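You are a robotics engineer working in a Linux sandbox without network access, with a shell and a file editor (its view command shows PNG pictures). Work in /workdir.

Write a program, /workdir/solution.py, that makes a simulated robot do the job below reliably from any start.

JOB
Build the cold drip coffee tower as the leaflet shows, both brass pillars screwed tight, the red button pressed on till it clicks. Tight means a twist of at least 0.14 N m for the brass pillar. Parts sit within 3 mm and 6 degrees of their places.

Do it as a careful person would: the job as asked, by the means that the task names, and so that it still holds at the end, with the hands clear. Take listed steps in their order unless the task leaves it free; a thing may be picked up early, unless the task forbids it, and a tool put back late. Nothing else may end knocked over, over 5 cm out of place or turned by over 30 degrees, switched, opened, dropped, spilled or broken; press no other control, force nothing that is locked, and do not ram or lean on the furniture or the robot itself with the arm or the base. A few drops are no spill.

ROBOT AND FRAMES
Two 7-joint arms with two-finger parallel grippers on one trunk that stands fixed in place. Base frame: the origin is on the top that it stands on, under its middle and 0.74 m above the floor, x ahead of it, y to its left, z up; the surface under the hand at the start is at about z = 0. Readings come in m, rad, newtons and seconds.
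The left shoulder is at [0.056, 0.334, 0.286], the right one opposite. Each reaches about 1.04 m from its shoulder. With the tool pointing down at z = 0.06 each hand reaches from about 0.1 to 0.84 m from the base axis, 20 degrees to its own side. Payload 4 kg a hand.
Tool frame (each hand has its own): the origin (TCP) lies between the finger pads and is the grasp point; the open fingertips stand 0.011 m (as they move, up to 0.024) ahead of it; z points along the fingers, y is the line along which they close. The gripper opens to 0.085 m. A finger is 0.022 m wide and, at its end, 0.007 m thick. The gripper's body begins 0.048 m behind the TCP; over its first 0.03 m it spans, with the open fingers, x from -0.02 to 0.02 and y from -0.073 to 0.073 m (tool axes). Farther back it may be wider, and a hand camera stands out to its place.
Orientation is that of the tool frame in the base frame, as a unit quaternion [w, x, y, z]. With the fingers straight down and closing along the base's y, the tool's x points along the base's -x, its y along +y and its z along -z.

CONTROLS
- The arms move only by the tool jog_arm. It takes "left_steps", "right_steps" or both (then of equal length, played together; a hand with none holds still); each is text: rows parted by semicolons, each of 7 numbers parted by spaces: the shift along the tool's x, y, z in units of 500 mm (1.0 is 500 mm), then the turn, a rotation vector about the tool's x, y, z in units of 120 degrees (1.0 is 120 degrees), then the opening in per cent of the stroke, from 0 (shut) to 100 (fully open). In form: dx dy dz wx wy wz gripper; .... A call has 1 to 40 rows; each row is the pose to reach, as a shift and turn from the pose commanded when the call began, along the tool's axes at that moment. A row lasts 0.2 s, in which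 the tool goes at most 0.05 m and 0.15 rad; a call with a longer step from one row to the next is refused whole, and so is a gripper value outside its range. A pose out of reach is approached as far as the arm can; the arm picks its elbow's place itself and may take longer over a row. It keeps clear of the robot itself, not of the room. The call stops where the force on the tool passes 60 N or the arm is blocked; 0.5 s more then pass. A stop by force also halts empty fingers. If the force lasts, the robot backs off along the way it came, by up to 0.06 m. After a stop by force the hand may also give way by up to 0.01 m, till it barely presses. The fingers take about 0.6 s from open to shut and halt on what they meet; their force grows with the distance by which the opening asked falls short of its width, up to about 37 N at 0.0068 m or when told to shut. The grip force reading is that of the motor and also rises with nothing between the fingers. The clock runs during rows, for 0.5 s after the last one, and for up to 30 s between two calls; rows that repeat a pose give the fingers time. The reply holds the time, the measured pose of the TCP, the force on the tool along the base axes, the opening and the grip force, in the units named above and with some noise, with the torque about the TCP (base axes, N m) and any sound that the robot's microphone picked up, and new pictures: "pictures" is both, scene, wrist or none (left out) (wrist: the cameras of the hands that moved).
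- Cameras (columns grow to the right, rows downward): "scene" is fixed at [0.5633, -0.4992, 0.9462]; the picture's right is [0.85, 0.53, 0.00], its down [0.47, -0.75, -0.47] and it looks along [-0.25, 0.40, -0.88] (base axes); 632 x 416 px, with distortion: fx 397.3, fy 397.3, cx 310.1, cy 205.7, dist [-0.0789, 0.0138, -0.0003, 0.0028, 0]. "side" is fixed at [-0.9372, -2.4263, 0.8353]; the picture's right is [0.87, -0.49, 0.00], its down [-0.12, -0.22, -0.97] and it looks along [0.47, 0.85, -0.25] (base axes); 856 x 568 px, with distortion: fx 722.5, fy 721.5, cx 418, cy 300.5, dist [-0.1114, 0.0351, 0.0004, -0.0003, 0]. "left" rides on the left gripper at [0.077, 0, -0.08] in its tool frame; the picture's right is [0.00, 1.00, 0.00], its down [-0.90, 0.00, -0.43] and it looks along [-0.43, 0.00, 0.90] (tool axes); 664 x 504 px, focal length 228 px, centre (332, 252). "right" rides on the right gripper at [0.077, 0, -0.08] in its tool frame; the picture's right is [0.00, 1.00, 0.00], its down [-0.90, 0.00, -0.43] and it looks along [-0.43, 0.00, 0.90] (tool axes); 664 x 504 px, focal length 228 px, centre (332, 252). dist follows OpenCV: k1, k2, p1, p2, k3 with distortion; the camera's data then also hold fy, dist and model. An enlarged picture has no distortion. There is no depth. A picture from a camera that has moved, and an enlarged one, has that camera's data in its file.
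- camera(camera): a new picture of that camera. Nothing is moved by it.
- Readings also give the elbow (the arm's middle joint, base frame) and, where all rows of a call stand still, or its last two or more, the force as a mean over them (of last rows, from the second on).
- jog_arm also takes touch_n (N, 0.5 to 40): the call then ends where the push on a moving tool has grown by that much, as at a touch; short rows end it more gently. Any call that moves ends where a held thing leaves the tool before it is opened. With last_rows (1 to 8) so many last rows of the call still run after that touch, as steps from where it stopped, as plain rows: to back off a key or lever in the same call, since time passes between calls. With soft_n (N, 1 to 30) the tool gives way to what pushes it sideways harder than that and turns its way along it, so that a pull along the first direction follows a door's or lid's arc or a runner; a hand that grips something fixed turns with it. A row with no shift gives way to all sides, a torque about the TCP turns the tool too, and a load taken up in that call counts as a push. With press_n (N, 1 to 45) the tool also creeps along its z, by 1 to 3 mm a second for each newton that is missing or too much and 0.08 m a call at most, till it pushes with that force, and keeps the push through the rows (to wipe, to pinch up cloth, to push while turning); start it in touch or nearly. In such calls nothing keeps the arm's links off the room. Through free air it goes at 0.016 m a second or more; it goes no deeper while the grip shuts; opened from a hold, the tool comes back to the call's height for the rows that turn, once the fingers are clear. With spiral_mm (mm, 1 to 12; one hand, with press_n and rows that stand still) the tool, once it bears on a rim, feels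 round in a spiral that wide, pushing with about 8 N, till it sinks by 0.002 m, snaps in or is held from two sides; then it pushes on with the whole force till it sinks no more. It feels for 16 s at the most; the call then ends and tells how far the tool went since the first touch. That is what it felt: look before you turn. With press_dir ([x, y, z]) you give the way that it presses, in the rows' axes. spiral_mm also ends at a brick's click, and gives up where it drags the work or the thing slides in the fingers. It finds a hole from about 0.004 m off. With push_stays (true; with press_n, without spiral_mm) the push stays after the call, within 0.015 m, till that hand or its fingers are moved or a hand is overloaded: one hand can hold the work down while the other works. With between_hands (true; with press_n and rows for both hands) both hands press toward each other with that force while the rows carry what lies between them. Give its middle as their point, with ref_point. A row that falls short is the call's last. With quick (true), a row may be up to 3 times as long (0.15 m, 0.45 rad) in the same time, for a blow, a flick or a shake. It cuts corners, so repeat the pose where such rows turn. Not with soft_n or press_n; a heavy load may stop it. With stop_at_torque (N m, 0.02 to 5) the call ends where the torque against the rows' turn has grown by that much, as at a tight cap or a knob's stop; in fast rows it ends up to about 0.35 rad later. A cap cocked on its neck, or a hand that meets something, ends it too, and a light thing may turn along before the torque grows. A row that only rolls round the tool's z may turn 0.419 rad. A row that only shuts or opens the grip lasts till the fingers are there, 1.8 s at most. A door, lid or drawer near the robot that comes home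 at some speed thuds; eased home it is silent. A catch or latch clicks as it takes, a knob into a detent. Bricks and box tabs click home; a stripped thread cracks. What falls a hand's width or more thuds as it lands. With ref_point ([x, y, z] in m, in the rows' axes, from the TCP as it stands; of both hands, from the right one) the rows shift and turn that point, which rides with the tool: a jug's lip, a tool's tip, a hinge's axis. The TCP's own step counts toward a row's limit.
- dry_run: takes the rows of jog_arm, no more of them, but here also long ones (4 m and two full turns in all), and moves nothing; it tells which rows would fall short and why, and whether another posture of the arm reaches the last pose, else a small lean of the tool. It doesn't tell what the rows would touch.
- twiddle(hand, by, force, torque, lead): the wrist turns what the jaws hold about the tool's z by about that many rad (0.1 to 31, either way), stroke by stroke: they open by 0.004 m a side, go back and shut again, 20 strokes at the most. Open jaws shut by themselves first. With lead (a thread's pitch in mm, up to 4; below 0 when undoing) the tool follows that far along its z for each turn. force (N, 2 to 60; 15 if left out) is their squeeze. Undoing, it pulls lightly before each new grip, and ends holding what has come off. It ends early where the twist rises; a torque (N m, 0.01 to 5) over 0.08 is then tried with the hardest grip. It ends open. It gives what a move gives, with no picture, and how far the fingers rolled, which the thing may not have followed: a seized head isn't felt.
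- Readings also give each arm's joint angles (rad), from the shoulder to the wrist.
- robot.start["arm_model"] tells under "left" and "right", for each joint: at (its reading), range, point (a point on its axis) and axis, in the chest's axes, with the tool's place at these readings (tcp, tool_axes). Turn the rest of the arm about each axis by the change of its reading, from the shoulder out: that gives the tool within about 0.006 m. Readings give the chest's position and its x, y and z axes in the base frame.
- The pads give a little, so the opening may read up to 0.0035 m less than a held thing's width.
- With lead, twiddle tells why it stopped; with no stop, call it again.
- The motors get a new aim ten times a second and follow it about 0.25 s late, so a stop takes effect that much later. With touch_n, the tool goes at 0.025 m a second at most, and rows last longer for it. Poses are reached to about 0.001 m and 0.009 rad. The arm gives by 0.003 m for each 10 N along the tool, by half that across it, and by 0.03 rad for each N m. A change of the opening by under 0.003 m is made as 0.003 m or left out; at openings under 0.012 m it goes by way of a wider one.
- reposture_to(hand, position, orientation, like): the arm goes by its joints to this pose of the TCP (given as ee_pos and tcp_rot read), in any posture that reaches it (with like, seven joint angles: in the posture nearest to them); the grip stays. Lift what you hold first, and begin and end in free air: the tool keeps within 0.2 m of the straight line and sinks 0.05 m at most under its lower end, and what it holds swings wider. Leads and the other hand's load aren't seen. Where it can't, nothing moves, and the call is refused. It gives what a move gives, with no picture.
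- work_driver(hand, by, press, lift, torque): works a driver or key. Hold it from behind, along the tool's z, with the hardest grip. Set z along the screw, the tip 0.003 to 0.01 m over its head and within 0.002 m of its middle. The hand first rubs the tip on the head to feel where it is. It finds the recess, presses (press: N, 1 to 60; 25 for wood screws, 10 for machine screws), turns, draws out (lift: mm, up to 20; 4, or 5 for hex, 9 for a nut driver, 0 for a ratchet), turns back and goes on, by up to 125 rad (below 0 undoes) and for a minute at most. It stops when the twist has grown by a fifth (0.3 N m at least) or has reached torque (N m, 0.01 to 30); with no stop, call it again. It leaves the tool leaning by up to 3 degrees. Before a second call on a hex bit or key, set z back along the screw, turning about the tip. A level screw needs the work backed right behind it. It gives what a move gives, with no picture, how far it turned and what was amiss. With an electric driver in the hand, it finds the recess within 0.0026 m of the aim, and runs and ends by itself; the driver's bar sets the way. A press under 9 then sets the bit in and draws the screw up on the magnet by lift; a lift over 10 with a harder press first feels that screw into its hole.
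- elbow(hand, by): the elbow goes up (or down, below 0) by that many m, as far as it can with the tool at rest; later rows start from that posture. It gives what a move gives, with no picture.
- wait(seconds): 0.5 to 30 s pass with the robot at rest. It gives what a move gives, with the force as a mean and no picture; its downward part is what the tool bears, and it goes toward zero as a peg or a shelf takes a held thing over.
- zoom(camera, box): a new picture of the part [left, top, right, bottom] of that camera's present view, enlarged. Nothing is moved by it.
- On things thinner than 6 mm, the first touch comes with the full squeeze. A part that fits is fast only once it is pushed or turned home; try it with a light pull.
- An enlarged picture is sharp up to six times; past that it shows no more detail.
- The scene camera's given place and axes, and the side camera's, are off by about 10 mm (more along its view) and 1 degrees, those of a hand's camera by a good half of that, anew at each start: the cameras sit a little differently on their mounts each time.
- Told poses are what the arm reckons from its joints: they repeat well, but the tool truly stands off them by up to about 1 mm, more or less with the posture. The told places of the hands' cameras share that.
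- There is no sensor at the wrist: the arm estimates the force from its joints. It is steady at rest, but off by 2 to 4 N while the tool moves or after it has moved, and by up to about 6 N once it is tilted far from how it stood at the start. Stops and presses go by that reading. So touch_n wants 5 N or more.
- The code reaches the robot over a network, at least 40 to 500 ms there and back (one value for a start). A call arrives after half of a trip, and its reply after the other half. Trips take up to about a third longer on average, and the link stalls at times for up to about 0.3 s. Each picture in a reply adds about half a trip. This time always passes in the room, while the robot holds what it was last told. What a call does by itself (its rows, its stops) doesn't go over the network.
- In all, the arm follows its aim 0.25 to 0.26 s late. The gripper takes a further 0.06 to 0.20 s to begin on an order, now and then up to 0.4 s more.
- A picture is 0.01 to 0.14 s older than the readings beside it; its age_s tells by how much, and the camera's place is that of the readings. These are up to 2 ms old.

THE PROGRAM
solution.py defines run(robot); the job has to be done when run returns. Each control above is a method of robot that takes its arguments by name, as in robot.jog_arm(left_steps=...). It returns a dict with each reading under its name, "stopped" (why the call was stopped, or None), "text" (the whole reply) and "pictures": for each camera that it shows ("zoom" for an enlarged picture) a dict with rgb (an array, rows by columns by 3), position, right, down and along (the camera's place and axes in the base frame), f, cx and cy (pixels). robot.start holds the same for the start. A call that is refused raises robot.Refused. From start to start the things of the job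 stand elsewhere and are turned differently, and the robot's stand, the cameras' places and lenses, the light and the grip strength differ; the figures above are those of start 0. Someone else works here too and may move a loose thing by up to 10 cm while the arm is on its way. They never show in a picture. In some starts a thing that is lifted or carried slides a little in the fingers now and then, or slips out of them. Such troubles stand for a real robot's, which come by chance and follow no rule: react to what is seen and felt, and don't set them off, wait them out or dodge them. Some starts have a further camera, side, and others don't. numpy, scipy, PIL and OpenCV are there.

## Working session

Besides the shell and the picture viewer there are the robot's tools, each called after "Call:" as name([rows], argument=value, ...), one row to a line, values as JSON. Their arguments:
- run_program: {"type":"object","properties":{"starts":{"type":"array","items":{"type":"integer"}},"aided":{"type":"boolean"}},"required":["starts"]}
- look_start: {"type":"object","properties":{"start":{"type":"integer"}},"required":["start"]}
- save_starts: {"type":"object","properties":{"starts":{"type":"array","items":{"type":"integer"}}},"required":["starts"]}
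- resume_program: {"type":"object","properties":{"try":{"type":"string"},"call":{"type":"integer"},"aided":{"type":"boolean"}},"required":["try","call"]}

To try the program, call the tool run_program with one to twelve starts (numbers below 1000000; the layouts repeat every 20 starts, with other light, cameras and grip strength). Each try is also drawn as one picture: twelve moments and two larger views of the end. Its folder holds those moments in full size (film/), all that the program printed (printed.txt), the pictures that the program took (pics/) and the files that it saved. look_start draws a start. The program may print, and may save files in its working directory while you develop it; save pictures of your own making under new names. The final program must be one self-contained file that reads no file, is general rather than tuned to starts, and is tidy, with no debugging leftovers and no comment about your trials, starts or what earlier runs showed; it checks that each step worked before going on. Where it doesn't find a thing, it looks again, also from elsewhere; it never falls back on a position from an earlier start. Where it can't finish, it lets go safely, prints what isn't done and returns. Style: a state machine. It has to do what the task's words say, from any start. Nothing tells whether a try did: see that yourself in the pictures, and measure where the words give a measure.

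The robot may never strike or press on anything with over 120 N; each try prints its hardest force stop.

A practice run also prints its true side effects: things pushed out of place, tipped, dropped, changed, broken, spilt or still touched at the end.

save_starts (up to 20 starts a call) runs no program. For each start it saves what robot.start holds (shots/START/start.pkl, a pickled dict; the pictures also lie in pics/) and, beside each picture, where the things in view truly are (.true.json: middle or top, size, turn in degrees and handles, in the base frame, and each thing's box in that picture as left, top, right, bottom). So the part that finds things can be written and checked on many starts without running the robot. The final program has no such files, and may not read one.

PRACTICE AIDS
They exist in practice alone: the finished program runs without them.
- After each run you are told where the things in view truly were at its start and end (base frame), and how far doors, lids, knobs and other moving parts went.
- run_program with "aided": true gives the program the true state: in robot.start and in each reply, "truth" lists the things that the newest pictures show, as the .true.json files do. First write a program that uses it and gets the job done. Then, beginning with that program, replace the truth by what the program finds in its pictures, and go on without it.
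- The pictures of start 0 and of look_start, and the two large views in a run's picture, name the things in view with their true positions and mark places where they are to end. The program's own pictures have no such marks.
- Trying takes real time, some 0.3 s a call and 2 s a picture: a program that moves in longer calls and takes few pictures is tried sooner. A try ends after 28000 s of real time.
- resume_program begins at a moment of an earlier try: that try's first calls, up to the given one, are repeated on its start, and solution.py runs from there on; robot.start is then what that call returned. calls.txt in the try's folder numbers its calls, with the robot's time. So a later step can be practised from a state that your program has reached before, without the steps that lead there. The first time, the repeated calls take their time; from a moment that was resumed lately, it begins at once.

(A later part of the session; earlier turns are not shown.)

```bash
cd /workdir; cat src/j_scene.py src/k_plans.py src/l_lookout.py
```

```text
# ----------------------------------------------------------------- the table

SURE, LIKELY = 0.4, 0.25
SEARCH_ORDER = ("leaflet mat mat base deck deck coaster tank collar chamber spreader seat pillar pillar filter "
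                "finial finial button lid stand carafe ring").split()


class Scene:
    """What is known of the table: the things that stay, the loose parts and the tower as far as it is built."""

    def __init__(self):
        self.fixed, self.loose, self.tower, self.lost_at = [], [], {}, None
        self.low, self.high = np.array([-0.06, -0.6]), np.array([0.66, 0.62])

    def things(self, *without):
        return [thing for thing in (*self.fixed, *self.loose, *self.tower.values()) if thing not in without]

    def room(self, arm, *without, alone=False):
        """The room that an arm has; alone, the other arm is thought away."""
        return Room(arm, self.things(*without), self.high + 0.01, alone)

    def off_support(self, thing):
        """Whether a thing rests on something other than what its kind usually has under it."""
        return abs(support_height(self.fixed, thing.middle[None], thing.kind)[0] - thing.bottom) > 3.5 * MM

    def rest(self, thing):
        """Puts a thing that was measured a little off the table, a mat or its bars onto them."""
        if thing.pose.tilt < 0.04:
            thing.pose = upright(thing.pose.p, thing.pose.yaw)
        for kind in (thing.kind, "any"):
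            off = support_height(self.fixed, thing.middle[None], kind)[0] - thing.bottom
            if abs(off) < 3.5 * MM and thing.kind in GRIPS:
                thing.pose = thing.pose.lifted(off)

    def add(self, thing):
        self.rest(thing)
        for socket in [other for other in self.fixed if other.kind == "socket"]:
            if thing.kind == "rod" and thing.pose.tilt < 0.3 and norm(thing.pose.p - socket.pose.p) < 0.025:
                self.fixed.remove(socket)
                thing = Thing("stand", socket.pose)
        if thing.kind == "base":
            self.tower["base"] = thing
        else:
            (self.loose if thing.kind in GRIPS else self.fixed).append(thing)

    def parts(self, kind):
        """The loose parts of a kind; the stand is the rod in its socket."""
        return [thing for thing in self.loose if kind == ("rod" if thing.kind == "stand" else thing.kind)]

    def take(self, thing):
        """Takes a part off the table and returns it."""
        self.loose.remove(thing)
        if thing.kind != "stand":
            return thing
        self.fixed.append(Thing("socket", thing.pose))
        return Thing("rod", thing.pose)

    def relocate(self, thing, pose):
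        """Notes a loose thing's new pose, turned about its axis as little as its shape allows."""
        if thing.shape.round:
            pose = Pose(pose.p, shortest_turn(thing.pose.axis, pose.axis) @ thing.pose.R)
        else:
            pose = pose * upright((0, 0, 0), np.pi * (pose.R[:, 0] @ thing.pose.R[:, 0] < 0))
        thing.pose = pose
        self.rest(thing)

    def around(self, place, radius):
        """The corners of the piece of table round a place."""
        return np.maximum(place[:2] - radius, self.low), np.minimum(place[:2] + radius, self.high)

    @property
    def boards(self):
        return [thing for thing in self.tower.values() if not thing.shape.round]

    @property
    def platform(self):
        return self.boards[-1]

    @property
    def top(self):
        return max(thing.top for thing in self.tower.values())

    def move_tower(self, thing, pose):
        """Takes the whole tower along with one of its parts, which was seen at a new pose."""
        change = pose * thing.pose.inverse()
        for part in self.tower.values():
            part.pose = change * part.pose

    def spots(self, step):
        """Where the step's mates are."""
        return [self.tower[mate.step].pose.apply(mate.focus[0]) for mate in step.mates]

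    def seated(self, step, spots):
        """The pose in which the step's part ends."""
        yaw = np.arctan2(*(spots[-1] - spots[0])[1::-1])
        return upright(np.mean(spots, axis=0) - UP * step.depth * MM, yaw)


# --------------------------------------------------------- choosing the grips

LEANS = np.radians([0, -8, 8, -17, 17, -32, 32, 45, -55, -72, -90])
LET_GO = 0.012


class Plan(NamedTuple):
    """How a part is to be taken: the hand's pose in the part's frame, and its opening on the way there."""
    hold: Pose
    opening: float


def hold_on(kind, spin, lean):
    """The tool's pose in the frame of a part that it grips, spun about the part's axis and leaning from it."""
    grip, axes = GRIPS[kind], tool_axes(spin, lean)
    past = np.interp(abs(lean), [0.8, np.pi / 2], [0, 6 * MM])
    tips = np.array([np.clip(lean / 0.5, -1, 1) * 7 * MM, 0, finger_reach(grip.width * MM) - past])
    return Pose(UP * (grip.tips + 4.5 * abs(np.sin(lean))) * MM - axes @ tips, axes)


def bites(kind, hold):
    """Whether enough of the part lies between the pads."""
    grip = GRIPS[kind]
    line = hold.local(UP * np.arange(max(grip.tips, 0) + 0.5, grip.top)[:, None] * MM)
    between = np.abs(line / MM - (0, 0, finger_reach(grip.width * MM) / MM - 18.5)) < (11.5, 2, 18.5)
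    return between.all(axis=1).sum() >= min(10, 0.55 * len(line))


def spins_of(part):
    """The turns about a part's axis that make no difference to it."""
    if not part.shape.round:
        return 0, np.pi
    return np.arctan2(part.pose.R[2, 1], part.pose.R[2, 0]) + np.radians(np.arange(0, 360, 10))


def drawn_back(pose, height):
    """The pose, drawn back along its fingers until their tips are at a height."""
    return pose.moved(pose.axis * max(0, height + 0.025 - pose.p[2]) / min(pose.axis[2], -0.5))


def lookout_over(part, hold):
    """The pose from which the hand sees a part, and then goes straight to it."""
    return drawn_back(part.pose * hold, max(TRAVEL_HEIGHT, part.top + 0.03))


def turning(arm, goal):
    """What it costs the arm to turn its hand to a pose: the turn itself, and nearness to the wrist's limit."""
    reach = goal.p - arm.chain.hand * goal.axis - arm.chain.shoulder
    yaw = Pose(R=shortest_turn(goal.axis, -UP) @ goal.R @ POINTING_DOWN).yaw
    wrist = wrap(yaw - np.arctan2(reach[1], reach[0]) - np.pi) * -arm.outward[1]
    return 0.4 * abs(wrist - arm.posture[6]) + 3 * max(0, abs(wrist) - 2.1)


def best_first(costed, count=24):
    return [each for _, each in sorted(costed, key=lambda pair: pair[0])[:count]]


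def grips(room, part, lean):
    """The ways to take the part that leave the hand room, the best first."""
    arm, width, plans = room.arm, GRIPS[part.kind].width * MM, []
    floor = part.bottom + 3 * MM if part.bottom > 0.017 and part.pose.tilt > 0.3 else 0
    for spin in spins_of(part):
        grasp = part.pose * hold_on(part.kind, spin, lean)
        lift = max(0, MM - room.headroom(grasp, width), floor - finger_tips(grasp, width))
        grasp = grasp.lifted(lift)
        hold = part.pose.inverse() * grasp
        if grasp.axis[2] > -0.5 or not bites(part.kind, hold) or not room.reaches(grasp):
            continue
        for slack in (0.024, 0.012):
            opening = min(width + slack, FULL_OPENING)
            way = [grasp, *arm.line(grasp, lookout_over(part, hold), 0.025)]
            gap = min(room.gap(grasp, width), *(room.gap(pose, opening) for pose in way))
            if gap > 0.002 and room.headroom(grasp, opening) > 0:
                cost = turning(arm, grasp) + (0.024 - slack) * 150 + 300 * (lift - min(gap, 0.015))
                plans.append((cost, Plan(hold, opening)))
    return best_first(plans)


def placings(room, load, place, floor=0.0):
    """The poses of the hand, with a load at a place, that leave it room, the best first.

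    The hand goes no lower than the floor.
    """
    arm, width, found = room.arm, GRIPS[load.kind].width * MM, []
    for spin in spins_of(load.at(upright(place.p))):
        hand = place.turned(UP * spin) * load.pose.inverse()
        low = hand.lifted(max(0, floor - finger_tips(hand, width)))
        if room.headroom(low, width) < 0.5 * MM or not room.reaches(low):
            continue
        gap = min(room.gap(low.lifted(up), opening, floor=hand_corners(low, width)[:, 2].min() + 2 * MM)
                  for up in (0, 0.015, 0.03, 0.06) for opening in (width, width + LET_GO))
        if gap > 0.002:
            found.append((turning(arm, hand) - 400 * min(gap, 0.012), hand))
    return best_first(found)


def free_places(scene, arm, part):
    """Level places far from other things, within the arm's reach and best within both arms', to put a part on."""
    places = ground_grid((0.14, scene.low[1] + 0.1), scene.high - 0.08, 0.02).reshape(-1, 3)
    things = scene.things(part)
    solid = np.concatenate([thing.pose.apply(thing.shape.points)[:, :2] for thing in things if thing.kind != "mat"])
    room = cKDTree(solid).query(places[:, :2])[0] - part.shape.size
    for mat in (thing for thing in things if thing.kind == "mat"):
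        room[np.abs(mat.shape.outside(mat.pose.local(places))) < part.shape.size + 0.01] = 0
    handy = [np.abs(norm((places - each.chain.shoulder)[:, :2]) - 0.47) < 0.16 for each in (arm, arm.other)]
    places[:, 2] = support_height(things, places, "part")
    cost = norm(places - part.middle) - 8 * np.minimum(room, 0.08) - 0.5 * handy[1]
    usable = (room > 0.03) & handy[0]
    return best_first(zip(cost[usable], places[usable]), 8)


# ------------------------------------------------------------------- looking

SURVEY_POSES = {"right": ((0.40, -0.08, -20), (0.47, -0.33, -45), (0.27, -0.42, -110), (0.20, -0.13, -70)),
                "left": ((0.38, 0.14, 15), (0.47, 0.33, 45), (0.19, 0.18, 70))}
SURVEY_CHANGES = (0, 0, 0), (0.05, 0.06, 35), (-0.03, -0.05, -30)
PARKING = (0.45, 0.36), (0.36, 0.42), (0.45, 0.22), (0.17, 0.62)
MOVED_AT_MOST = 0.13


def camera_at(place, yaw, lean):
    """The pose of the tool that has its camera at a place."""
    axes = tool_axes(yaw, lean)
    return Pose(place - axes @ HAND_CAMERA.p, axes)


class Lookout:
    """Takes the pictures, and keeps the scene true to them."""

    def __init__(self, arms, scene):
        self.arms, self.scene = arms, scene
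        self.changes = itertools.cycle(SURVEY_CHANGES)

    # ................................................... placing the cameras

    def bring(self, arm, goal, gap=TRAVEL_GAP):
        """Brings an empty hand to a pose, if there is a free way."""
        room = self.scene.room(arm)
        if norm(goal.p - arm.aim.p) > 0.04 or norm(goal.R - arm.aim.R).sum() > 0.3:
            found = room.gap(goal, FULL_OPENING) > gap and room.reaches(goal) and room.route([(goal, FULL_OPENING, ())])
            if not found:
                return False
            arm.travel(found[1], FULL_OPENING)
        room.raise_elbow()
        return True

    def park(self, arm, spot=None):
        """Puts an idle hand high up on its own side, if need be as far as can be from a spot."""
        places = [x * EX + y * arm.outward + 0.42 * UP for x, y in PARKING]
        if spot is not None:
            places.sort(key=lambda place: -norm((np.linspace(arm.chain.shoulder, place, 6)[2:] - spot)[:, :2]).min())
        return any(self.bring(arm, camera_at(place, arm.outward[1] * yaw, 0)) for place in places for yaw in (0.8, -0.8))

    def watch(self, arm, spot):
        """Puts an idle hand aside, where its camera sees a spot of the tower."""
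        posts = self.scene.tower["base"].pose.yaw
        bearings = arm.outward[1] * np.radians([90, 75, 105, 60])
        return any(self.bring(arm, camera_at(spot * [1, 1, 0] + 0.33 * heading(bearing) + UP * max(0.23, spot[2] + 0.1),
                                             bearing + np.pi, np.radians(22)), 0.025)
                   for bearing in sorted(bearings, key=lambda bearing: abs(np.sin(bearing - posts)) < 0.35))

    def overview(self):
        """Views of the whole table from above, each time from other places."""
        views, change = [], np.array(next(self.changes))
        for arm in self.arms:
            if self.scene.things():
                self.park(arm.other)
            for x, y, yaw in SURVEY_POSES[arm.side] + change * [1, arm.outward[1], arm.outward[1]]:
                place = np.array([x, y, 0.4])
                if self.bring(arm, camera_at(place, np.radians(yaw), np.radians(-8)), 0):
                    views += [arm.look(), arm.look(place * [1, 1, 0], 0.2)]
        return views

    def look_closer(self, thing):
        """An enlarged view of a thing from above, by a free hand."""
        arms = sorted(self.arms, key=lambda arm: norm(arm.chain.shoulder - thing.middle))
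        for arm in (arm for arm in arms if not arm.load):
            seen = (arm.pose * HAND_CAMERA).local(thing.middle)
            in_view = seen[2] < 0.3 and abs(seen[0]) < 0.6 * seen[2] and -0.9 * seen[2] < seen[1] < 0.1 * seen[2]
            if in_view or self.hover(arm, thing.middle, (0, 45, -45, 90, -90, 135, -135, 180)):
                return [arm.look(thing.middle, thing.shape.size + 0.015)]
        return []

    def hover(self, arm, spot, turns):
        """Puts an empty hand's camera over a spot, after the first of the turns (degrees) that leaves it room."""
        yaw = Pose(R=arm.pose.R @ POINTING_DOWN).yaw
        return any(self.bring(arm, camera_at(spot + UP * height - 0.05 * heading(way), way, 0))
                   for height in (0.26, 0.34) for way in yaw + np.radians(turns))

    # ............................................................ loose parts

    def survey(self):
        """Finds what stands on the table and isn't known yet. Returns the kinds that are still missing."""
        scene, views, missing = self.scene, self.overview(), list(SEARCH_ORDER)
        if not scene.things():
            scene.low, scene.high = table_bounds(views)
        for thing in scene.things():
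            missing.remove(thing.kind)
        for kind in tuple(missing):
            thing = self.seek(kind, views, scene.low, scene.high, scene.things())
            if thing:
                scene.add(thing)
                missing.remove(kind)
        return missing

    def seek(self, kind, views, low, high, others, **how):
        """Finds a thing between two corners of the table; where the views leave doubt, it looks closer."""
        for _ in range(3):
            thing, sure = Search(kind, views, others, **how).best(low, high)
            if sure >= SURE:
                return thing
            if sure < 0.15 or kind in ("leaflet", "mat"):
                return None
            closer = self.look_closer(thing)
            thing, sure = Search(kind, closer, others, **how).near(thing) if closer else (thing, sure)
            if sure >= 0.32:
                return thing
            others = [*others, thing]
        return None

    def recheck(self, arm, part):
        """Looks whether a part and its neighbours are in their places. Tells whether one of them has moved."""
        scene, whole, changed = self.scene, arm.look(), False
        closer = [arm.look(part.middle, part.shape.size + 0.015)]
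        fallen = part.pose.tilt > 0.5 or scene.off_support(part)
        seen, sure = Search(part.kind, closer, scene.things(part), fallen, fallen and part.bottom).near(part)
        missing = [part] if sure < LIKELY else []
        if not missing:
            changed = norm(seen.middle - part.middle) > 0.008 or angle_between(seen.pose.axis, part.pose.axis) > 0.1
            scene.relocate(part, seen.pose)
        missing += [thing for thing in (*scene.loose, scene.platform) if thing is not part
                    and norm(thing.middle - part.middle) < 0.22 and is_gone(thing, whole, scene.things(thing))]
        for thing in missing:
            if thing is scene.platform:
                changed |= self.track_tower(arm)
                continue
            seen = self.seek(thing.kind, [whole], *scene.around(thing.middle, MOVED_AT_MOST), scene.things(thing))
            if seen:
                changed |= thing is part or norm(seen.middle - thing.middle) > 0.008
                scene.relocate(thing, seen.pose)
            elif thing is part:
                scene.loose.remove(part)
                scene.lost_at = part.middle
                raise Trouble("it is no longer where it was")
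        return changed

    def measure_part(self, arm, part):
        """Measures a loose part from just before the fingers."""
        views, others = [arm.look(part.middle, part.shape.size + 0.005)], self.scene.things(part)
        leeway = leeway_of([0.002, 0.002, 0.0007], 0.02 * (part.pose.tilt > 0.01), 0.02 * (not part.shape.round))
        seen = fit(part, views, leeway, others)
        if evidence(seen, views, others) < LIKELY:
            raise Trouble("it is not under the hand")
        part.pose = seen.pose

    def find_anew(self, kind):
        """Looks for a lost part: round the place where it was lost, on the tower's boards, then all over the table."""
        scene, place = self.scene, self.scene.lost_at
        scene.lost_at = None
        if place is not None:
            below = Thing("deck", upright(place * [1, 1, 0]))
            self.look_closer(below)
            views = [arm.look(*zoom) for arm in self.arms for zoom in ((), (below.middle, 0.12))]
            areas = [(*scene.around(place, 0.16), None)]
            areas += [(*scene.around(board.middle, 0.08), board.pose.p[2] + 2 * board.shape.bodies[0].half[2])
                      for board in scene.boards if norm((board.middle - place)[:2]) < 0.15]
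            for low, high, level in areas:
                thing = self.seek(kind, views, low, high, scene.things(), fallen=True, level=level)
                if thing:
                    return thing
        views = self.overview()
        if kind == "rod" and not any(thing.kind == "socket" for thing in scene.fixed):
            kind = "stand"
        return self.seek(kind, views, scene.low, scene.high, scene.things(), fallen=True)

    # .............................................................. the tower

    def track_tower(self, arm):
        """Brings the tower's known place up to date. Tells whether it has moved much."""
        scene, platform = self.scene, self.scene.platform
        others = scene.things(platform)
        views = [arm.look(platform.middle, 0.1)]
        seen = fit(platform, views, leeway_of([0.003, 0.003, 0.001], 0, 0.04), others)
        if evidence(seen, views, others) > 0.15:
            scene.move_tower(platform, seen.pose)
            return False
        search = Search(platform.kind, [each.look() for each in self.arms], [*scene.fixed, *scene.loose],
                        level=platform.pose.p[2])
        seen, sure = search.best(*scene.around(platform.middle, MOVED_AT_MOST))
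        if sure < LIKELY:
            raise Trouble("the tower is not to be seen")
        scene.move_tower(platform, seen.pose.turned(UP * np.pi * (seen.pose.R[:, 0] @ platform.pose.R[:, 0] < 0)))
        return True

    def measure_mate(self, arm, mate):
        """Where the mate's spot is, from close by."""
        thing = self.scene.tower[mate.step]
        point, radius = mate.focus
        views, spread = [arm.look(thing.pose.apply(point), radius + 0.005)], 0.003 if thing.kind == "rod" else 0.001
        seen = fit(thing, views, leeway_of([spread, spread, 0.0007]), self.scene.things(thing), mate.focus)
        return seen.pose.apply(point)

    def side_view(self, arm, thing):
        """The other hand's view of a thing over the tower, shifted to agree with this hand's measure of the tower."""
        platform = self.scene.platform
        view = arm.other.look((thing.middle + platform.middle) / 2, norm(thing.middle - platform.middle) / 2 + 0.06)
        seen = fit(platform, [view.masked(thing)], leeway_of(0.002), self.scene.things(platform))
        return view.shifted(platform.pose.p - seen.pose.p)

    def measure_load(self, arm, from_side=False):
        """Sees whether the part has slid in the fingers; with the other hand's view, also just how it sits there."""
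        held, others, found = arm.held, self.scene.things(), []
        views = [arm.look(held.middle - 0.008 * UP, held.shape.size + 0.016, load=False)]
        views += [self.side_view(arm, held)] if from_side else []
        closing = unit(arm.pose.R[:, 1] * [1, 1, 0])
        axes = np.column_stack([np.cross(closing, UP), closing, UP])
        lever = held.middle - held.pose.apply(UP * (GRIPS[held.kind].tips + 4) * MM)
        for slide in (0, 0.004, 0.011, 0.019):
            loose = slide or from_side
            leeway = leeway_of(np.array([0.7 if loose else 0.4, 0.4, 2.2 if loose else 0.6]) * MM,
                               [0.006, 0.06 if slide else 0.02], 0.005 * (not held.shape.round), axes, lever)
            seen = fit(held.at(held.pose.lifted(-slide)), views, leeway, others)
            found.append((0.06 * bool(slide) - evidence(seen, views, others), (seen, loose)))
        seen, changed = best_first(found)[0]
        if changed:
            arm.load = held.at(arm.pose.inverse() * seen.pose)

    def inspect(self, arm, part, widely):
        """The part as both hands see it at its place on the tower, or widely round that, and how surely."""
        views, others = [arm.look(part.middle, part.shape.size + 0.012), self.side_view(arm, part)], self.scene.things()
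        spin = 0.02 * (not part.shape.round)
        found = [fit(part, views, leeway_of([0.0015, 0.0015, 0.003], 0.04, spin), others)]
        found += [fit(part.at(part.pose.lifted(up)), views, leeway_of(0.004, 0.12, 3 * spin), others)
                  for up in (0.003, 0.01, 0.02) if widely]
        return max(((seen, evidence(seen, views, others)) for seen in found), key=lambda each: each[1])


def is_gone(thing, view, others):
    """Whether the view shows the thing's place plainly, without the thing."""
    skin = thing.pose.apply(thing.shape.skin(thing.pose.local(view.camera.p)))
    if len(skin) == 0 or in_sight(view, skin, others).mean() < 0.8:
        return False
    return evidence(fit(thing, [view], leeway_of([0.002, 0.002, 0.001]), others), [view], others) < 0.15
```

```bash
cd /workdir; cat src/m_job.py
```

```text
# ------------------------------------------------------------ state machine

TRIES_A_STEP = 14
TIGHT = 0.2


class State(enum.Enum):
    (CALIBRATE, SURVEY, CHOOSE, SEARCH, APPROACH, LOCATE, PICK, CARRY, SET_DOWN, ALIGN, INSERT, SCREW, CLICK, RELEASE,
     VERIFY, RECOVER, FINISH, DONE) = range(18)


FASTENING = {"pillar": State.SCREW, "button": State.CLICK}


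class Builder:
    """Builds the tower. Each state is the method of its name, which returns the next state."""

    def __init__(self, robot):
        self.robot, self.scene = robot, Scene()
        self.arms = right, left = Arm(robot, "right"), Arm(robot, "left")
        right.other, left.other = left, right
        self.lookout = Lookout(self.arms, self.scene)
        self.arm, self.step, self.tries, self.fastened = right, None, 0, False
        self.part = self.plan = self.seat = self.placing = self.gate = None

    def run(self):
        """Goes from state to state. Each going back counts as a try of the step in hand."""
        state = State.CALIBRATE
        while state is not State.DONE:
            try:
                following = getattr(self, state.name.lower())()
            except (Trouble, self.robot.Refused) as trouble:
                print(f"{self.step.name if self.step else 'start'}, {state.name.lower()}: {trouble}")
                following = State.DONE if state is State.FINISH else State.RECOVER if self.step else state
            self.tries += following.value <= state.value
            state = State.FINISH if self.tries > TRIES_A_STEP and following is not State.DONE else following

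    # ........................................................ getting the part

    def calibrate(self):
        """Learns the hands' cameras and lifts the hands clear of all."""
        for arm in self.arms:
            arm.calibrate_camera()
            arm.go(arm.aim.lifted(max(0, 0.34 - arm.aim.p[2])))
        return State.SURVEY

    def survey(self):
        """Looks over the whole table, and once more from elsewhere if something doesn't show."""
        missing = self.lookout.survey()
        if "base" in missing:
            self.tries += 4
            raise Trouble("the base is not to be seen")
        return State.SURVEY if set(missing) - {"leaflet", "ring"} and not self.tries else State.CHOOSE

    def choose(self):
        """Takes up the leaflet's next step."""
        scene = self.scene
        step = next((step for step in STEPS if step.name not in scene.tower), None)
        if step is None:
            return State.FINISH
        if step is not self.step:
            self.step, self.tries, self.fastened = step, 0, False
        self.seat = scene.seated(step, scene.spots(step))
        if scene.lost_at is not None or not scene.parts(step.kind):
            return State.SEARCH
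        self.part = min(scene.parts(step.kind), key=lambda part: norm(part.middle - self.seat.p))
        return State.APPROACH

    def search(self):
        """Looks for the part, whose place is not known."""
        thing = self.lookout.find_anew(self.step.kind)
        if not thing:
            self.tries += 3
            raise Trouble("it is nowhere to be seen")
        self.scene.add(thing)
        self.part = self.scene.loose[-1]
        return State.APPROACH

    def approach(self):
        """Chooses the arm and the grip, best one that can also put the part in place, and brings the hand over it."""
        scene, part = self.scene, self.part
        arms = self.arms[::-1] if part.middle[1] > scene.tower["base"].pose.p[1] else self.arms
        for arm in arms:
            scene.room(arm).raise_elbow()
        for lean, direct in sorted(itertools.product(LEANS, (True, False)), key=lambda way: abs(way[0]) - 0.7 * way[1]):
            for arm in arms:
                if self.can_take(arm, lean, direct) and self.reach_over(arm, lean):
                    return State.LOCATE
        self.tries += 3
        raise Trouble("neither hand can get at it")

    def locate(self):
        """Looks from close by where the part and its neighbours are now."""
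        return State.APPROACH if self.lookout.recheck(self.arm, self.part) else State.PICK

    def pick(self):
        """Closes the fingers on the part and lifts it, unless it only waits to be fastened."""
        arm, part, grip = self.arm, self.part, GRIPS[self.part.kind]
        arm.go(drawn_back(part.pose * self.plan.hold, part.top + 0.012))
        self.lookout.measure_part(arm, part)
        grasp = part.pose * self.plan.hold
        grasp = grasp.lifted(max(0, MM - self.scene.room(arm).headroom(grasp, grip.width * MM)))
        arm.settle(drawn_back(grasp, part.top + 0.008))
        if arm.jog(arm.line(arm.aim, grasp, 0.005), touch_n=12):
            if norm(arm.pose.p - grasp.p) > 0.004:
                raise Trouble("the fingers met something on their way")
            arm.go(arm.aim.lifted(0.002))
        arm.grip((grip.width - grip.squeeze) * MM)
        if not -4.5 < arm.opening / MM - grip.width < 2 or not arm.holding:
            raise Trouble(f"the fingers closed to {arm.opening / MM:.0f} mm, not on it")
        held = arm.pose.inverse() * part.pose
        self.part = self.scene.take(part)
        arm.load = self.part.at(held.moved(-EY * held.apply(UP * grip.tips * MM)[1]))
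        if part.kind in FASTENING and norm(part.pose.p - self.seat.p) < 0.01 and part.pose.tilt < 0.15:
            arm.lower(arm.aim.p[2] - 0.003)
            return FASTENING[part.kind]
        arm.go(arm.aim.lifted(0.04), step=0.015)
        return State.CARRY

    # ..................................................... putting it in place

    def carry(self):
        """Brings the part over the tower, a little aside so that the camera sees where it is to go."""
        arm, lookout = self.arm, self.lookout
        lookout.measure_load(arm)
        self.seat = self.scene.seated(self.step, self.scene.spots(self.step))
        rows = self.way_to_tower() or lookout.park(arm.other, arm.pose.p) and self.way_to_tower()
        if not rows:
            return State.SET_DOWN
        arm.travel(rows)
        lookout.watch(arm.other, np.mean(self.scene.spots(self.step), axis=0))
        return State.ALIGN

    def set_down(self):
        """Stands the part on a free place of the table, or else puts it back, to take it anew."""
        arm, room = self.arm, self.scene.room(self.arm)
        places = [upright(place) for place in free_places(self.scene, arm, arm.held) if self.part.kind != "rod"]
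        for place in (*places, self.part.pose):
            hands = placings(room, arm.load, place)
            found = room.route([(hand.lifted(0.02 + SLIDE), arm.opening, [hand]) for hand in hands])
            if found:
                place = hands[found[0]] * arm.load.pose
                arm.travel(found[1])
                self.lookout.measure_load(arm)
                hand = place * arm.load.pose.inverse()
                arm.settle(hand.lifted(arm.aim.p[2] - hand.p[2]))
                arm.lower(hand.p[2] - 0.003)
                self.scene.add(self.part.at(place))
                self.let_go(TRAVEL_HEIGHT)
                return State.CHOOSE
        raise Trouble("the hand finds no way to put it down")

    def align(self):
        """Measures the mates, brings the part just over them and measures how it sits in the fingers."""
        arm, step, lookout = self.arm, self.step, self.lookout
        lookout.measure_load(arm)
        if lookout.track_tower(arm):
            return State.CARRY
        self.seat = self.scene.seated(step, [lookout.measure_mate(arm, mate) for mate in step.mates])
        self.gate = self.seat.lifted(step.guided * MM)
        if step.gate:
            self.gate = Pose(lookout.measure_mate(arm, step.gate) - UP * LID_BORE, self.seat.R)
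        hover = self.hand_for(self.gate).lifted(0.008)
        arm.settle(hover.lifted(max(0, arm.aim.p[2] - hover.p[2])), ROW_SHIFT)
        if arm.lower(hover.p[2], 0.005):
            arm.go(arm.aim.lifted(0.008))
        lookout.measure_load(arm, from_side=True)
        return State.INSERT

    def insert(self):
        """Lowers the part into its place until it bears, and feels for the way in where it bears too soon."""
        arm, step = self.arm, self.step
        arm.settle(self.hand_for(self.gate).lifted(0.003), touch_n=12)
        arm.heard = ""
        if step.gate:
            self.feed(self.hand_for(self.gate).p[2] - 0.008, 0)
            arm.settle(self.hand_for(self.seat).lifted((step.guided + 3) * MM), 0.003)
        end = self.hand_for(self.seat).lifted(step.short * MM)
        lacking = self.lowest_tips() - finger_tips(end, arm.opening)
        slid = max(0, arm.load.pose.inverse().p[2] - self.plan.hold.p[2])
        if lacking < 0:
            self.feed(end.p[2], min(0.004 + slid, -lacking))
        elif arm.lower(end.p[2] + lacking):
            raise Trouble("it met the chamber's rim")
        return FASTENING.get(step.kind, State.RELEASE)

    def screw(self):
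        """Turns the pillar down its stud until it is tight. A leaning hand can't, and takes it anew."""
        arm = self.arm
        arm.load = None
        for _ in range(5 if angle_between(arm.pose.axis, -UP) < 0.12 else 0):
            stop = arm.command(self.robot.twiddle, hand=arm.side, by=31, force=20, torque=TIGHT, lead=1.5)
            arm.asked, self.fastened = arm.opening, "torque asked" in (stop or "")
            if self.fastened or arm.pose.p[2] < (self.seat * self.plan.hold).p[2] - 0.006:
                break
        return State.RELEASE

    def click(self):
        """Presses the button onto the rod until it has snapped on."""
        for push in (12, 22, 32):
            if "snap" not in self.arm.heard:
                self.arm.lower(self.arm.aim.p[2] - 0.006 - 0.0003 * push, touch=push)
        self.fastened |= "snap" in self.arm.heard
        return State.RELEASE

    def release(self):
        """Opens the fingers and draws the hand up and away."""
        self.let_go(max(self.scene.top, self.part.at(self.seat).top) + 0.02)
        return State.VERIFY

    def verify(self):
        """Sees whether the part sits where it should; in doubt, again from another side."""
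        arm, part = self.arm, self.part.at(self.seat)
        arm.grip(FULL_OPENING)
        for widely in (False, True):
            if widely:
                self.lookout.hover(arm, part.middle, (60, -60, 120, -120, 0))
            seen, sure = self.lookout.inspect(arm, part, widely)
            if sure > 0.15 and sits(seen, part) and self.fastened == (part.kind in FASTENING):
                self.scene.tower[self.step.name] = part.at(settled(seen, part))
                return State.CHOOSE
        if sure > 0.2:
            self.scene.loose.append(seen)
        else:
            self.scene.lost_at = part.middle
        raise Trouble("it isn't firmly in its place yet")

    # ....................................................... mishaps, the end

    def recover(self):
        """Draws the hand back, with the part if it still has it."""
        arm = self.arm
        if arm.load and arm.holding:
            arm.go(arm.aim.lifted(np.clip(self.scene.top + 0.04 - arm.held.bottom, 0, 0.05)), step=0.01)
            return State.CARRY
        if arm.load and norm((arm.held.pose.p - self.seat.p)[:2]) < 0.015:
            return State.RELEASE
        if arm.load:
            self.scene.lost_at, arm.load = arm.held.middle, None
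        arm.grip(max(arm.opening, GRIPS[self.step.kind].width * MM + LET_GO))
        arm.go(drawn_back(arm.aim, TRAVEL_HEIGHT))
        return State.CHOOSE

    def finish(self):
        """Tells what is left undone, puts down what a hand still holds and clears the hands."""
        left = [step.name for step in STEPS if step.name not in self.scene.tower]
        print("Not done: " + ", ".join(left) if left else "The tower is built.")
        if self.arm.load:
            try:
                self.set_down()
            except Trouble:
                self.arm.lower(0.025, 0.005)
                self.let_go(TRAVEL_HEIGHT)
        for arm in self.arms:
            self.lookout.park(arm)
        return State.DONE

    # ................................................................ helpers

    def can_take(self, arm, lean, direct):
        """Whether the hand, leaning so, could take the part and then put it in its place, or else on the table."""
        room = self.scene.room(arm, self.part, alone=True)
        plans = grips(room, self.part, lean)
        if not plans:
            return False
        load = Thing(self.step.kind, plans[0].hold.inverse())
        places = [self.seat] if direct else map(upright, free_places(self.scene, arm, self.part)[:2])
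        return (any(placings(room, load, place, direct * self.lowest_tips()) for place in places)
                and self.way_to_part(arm, plans, alone=True))

    def reach_over(self, arm, lean):
        """Brings the hand over the part, if a way is free once the other hand watches the tower or is parked."""
        scene, lookout = self.scene, self.lookout
        for make_way, spot in ((lookout.watch, np.mean(scene.spots(self.step), axis=0)), (lookout.park, self.part.middle)):
            make_way(arm.other, spot)
            plans = grips(scene.room(arm, self.part), self.part, lean)
            found = self.way_to_part(arm, plans)
            if found:
                self.arm, self.plan = arm, plans[found[0]]
                arm.travel(found[1], self.plan.opening)
                return True
        return False

    def way_to_part(self, arm, plans, alone=False):
        goals = [(lookout_over(self.part, hold), opening, [self.part.pose * hold]) for hold, opening in plans]
        return self.scene.room(arm, alone=alone).route(goals)

    def way_to_tower(self):
        """Chooses how the hand is to stand at the part's place. Returns the rows that lead near it, if any do."""
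        arm, room, goals = self.arm, self.scene.room(self.arm), []
        for hand in placings(room, arm.load, self.seat, self.lowest_tips()):
            over = hand.lifted(self.scene.top + 0.01 + SLIDE - min(self.seat.p[2], hand_corners(hand, 0)[:, 2].min()))
            ahead, beside = unit(np.cross(over.R[:, 1], UP)), over.R[:, 1]
            plain = self.part.shape.round and over.R[2, 0] < 0.85
            asides = [0.06 * ahead] if plain else [0.03 * ahead + side * beside for side in (0.06, -0.06)]
            goals += [(over.moved(aside), arm.opening, [over, hand]) for aside in asides
                      if room.gap(over.moved(aside), arm.opening, arm.load) > 0.008]
        found = room.route(goals)
        if found:
            self.placing = goals[found[0]][2][-1] * arm.load.pose
        return found and found[1]

    def hand_for(self, place):
        """The pose of the hand that has its load at a place, turned about its axis as was planned."""
        spin = wrap(self.placing.yaw - place.yaw)
        if not self.part.shape.round:
            spin = np.pi * round(spin / np.pi)
        return place.turned(UP * spin) * self.arm.load.pose.inverse()

    def lowest_tips(self):
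        """How low the finger tips may go: they don't fit into the chamber with the filter."""
        return self.scene.tower["chamber"].top + 1.5 * MM if self.step.kind == "filter" else 0.0

    def feed(self, height, beyond):
        """Lowers the hand to a height, or up to so much farther until its load bears."""
        arm = self.arm
        for _ in range(2):
            if not arm.lower(height - beyond) or arm.pose.p[2] < height + 1.5 * MM:
                return
            arm.jog([arm.aim] * 3, press_n=10, spiral_mm=3, press_dir=[float(x) for x in -arm.aim.R[2]])
            if arm.pose.p[2] < height + 1.5 * MM:
                return
        raise Trouble(f"it stays {(arm.pose.p[2] - height) / MM:.0f} mm above its place")

    def let_go(self, height):
        """Opens the fingers a little and lifts the hand until all of it is above a height."""
        arm = self.arm
        arm.load = None
        arm.grip(GRIPS[self.step.kind].width * MM + LET_GO)
        arm.go(arm.aim.lifted(max(0, height - hand_corners(arm.aim, arm.opening)[:, 2].min())), step=0.02)


def sits(seen, meant):
    """Whether a part is seen in the place that is meant for it."""
    off = seen.middle - meant.middle
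    play = 0.005 if seen.kind == "rod" else 0.0027
    return norm(off[:2]) < 0.003 and -0.005 < off[2] < play and seen.pose.tilt < 0.09


def settled(seen, meant):
    """The pose to note for a part in its place: as it is seen where it has play, else as it is meant."""
    if seen.kind in ("pillar", "finial"):
        return meant.pose
    return Pose([*seen.pose.p[:2], meant.pose.p[2]], seen.pose.R if seen.kind == "rod" else meant.pose.R)


def run(robot):
    Builder(robot).run()
```

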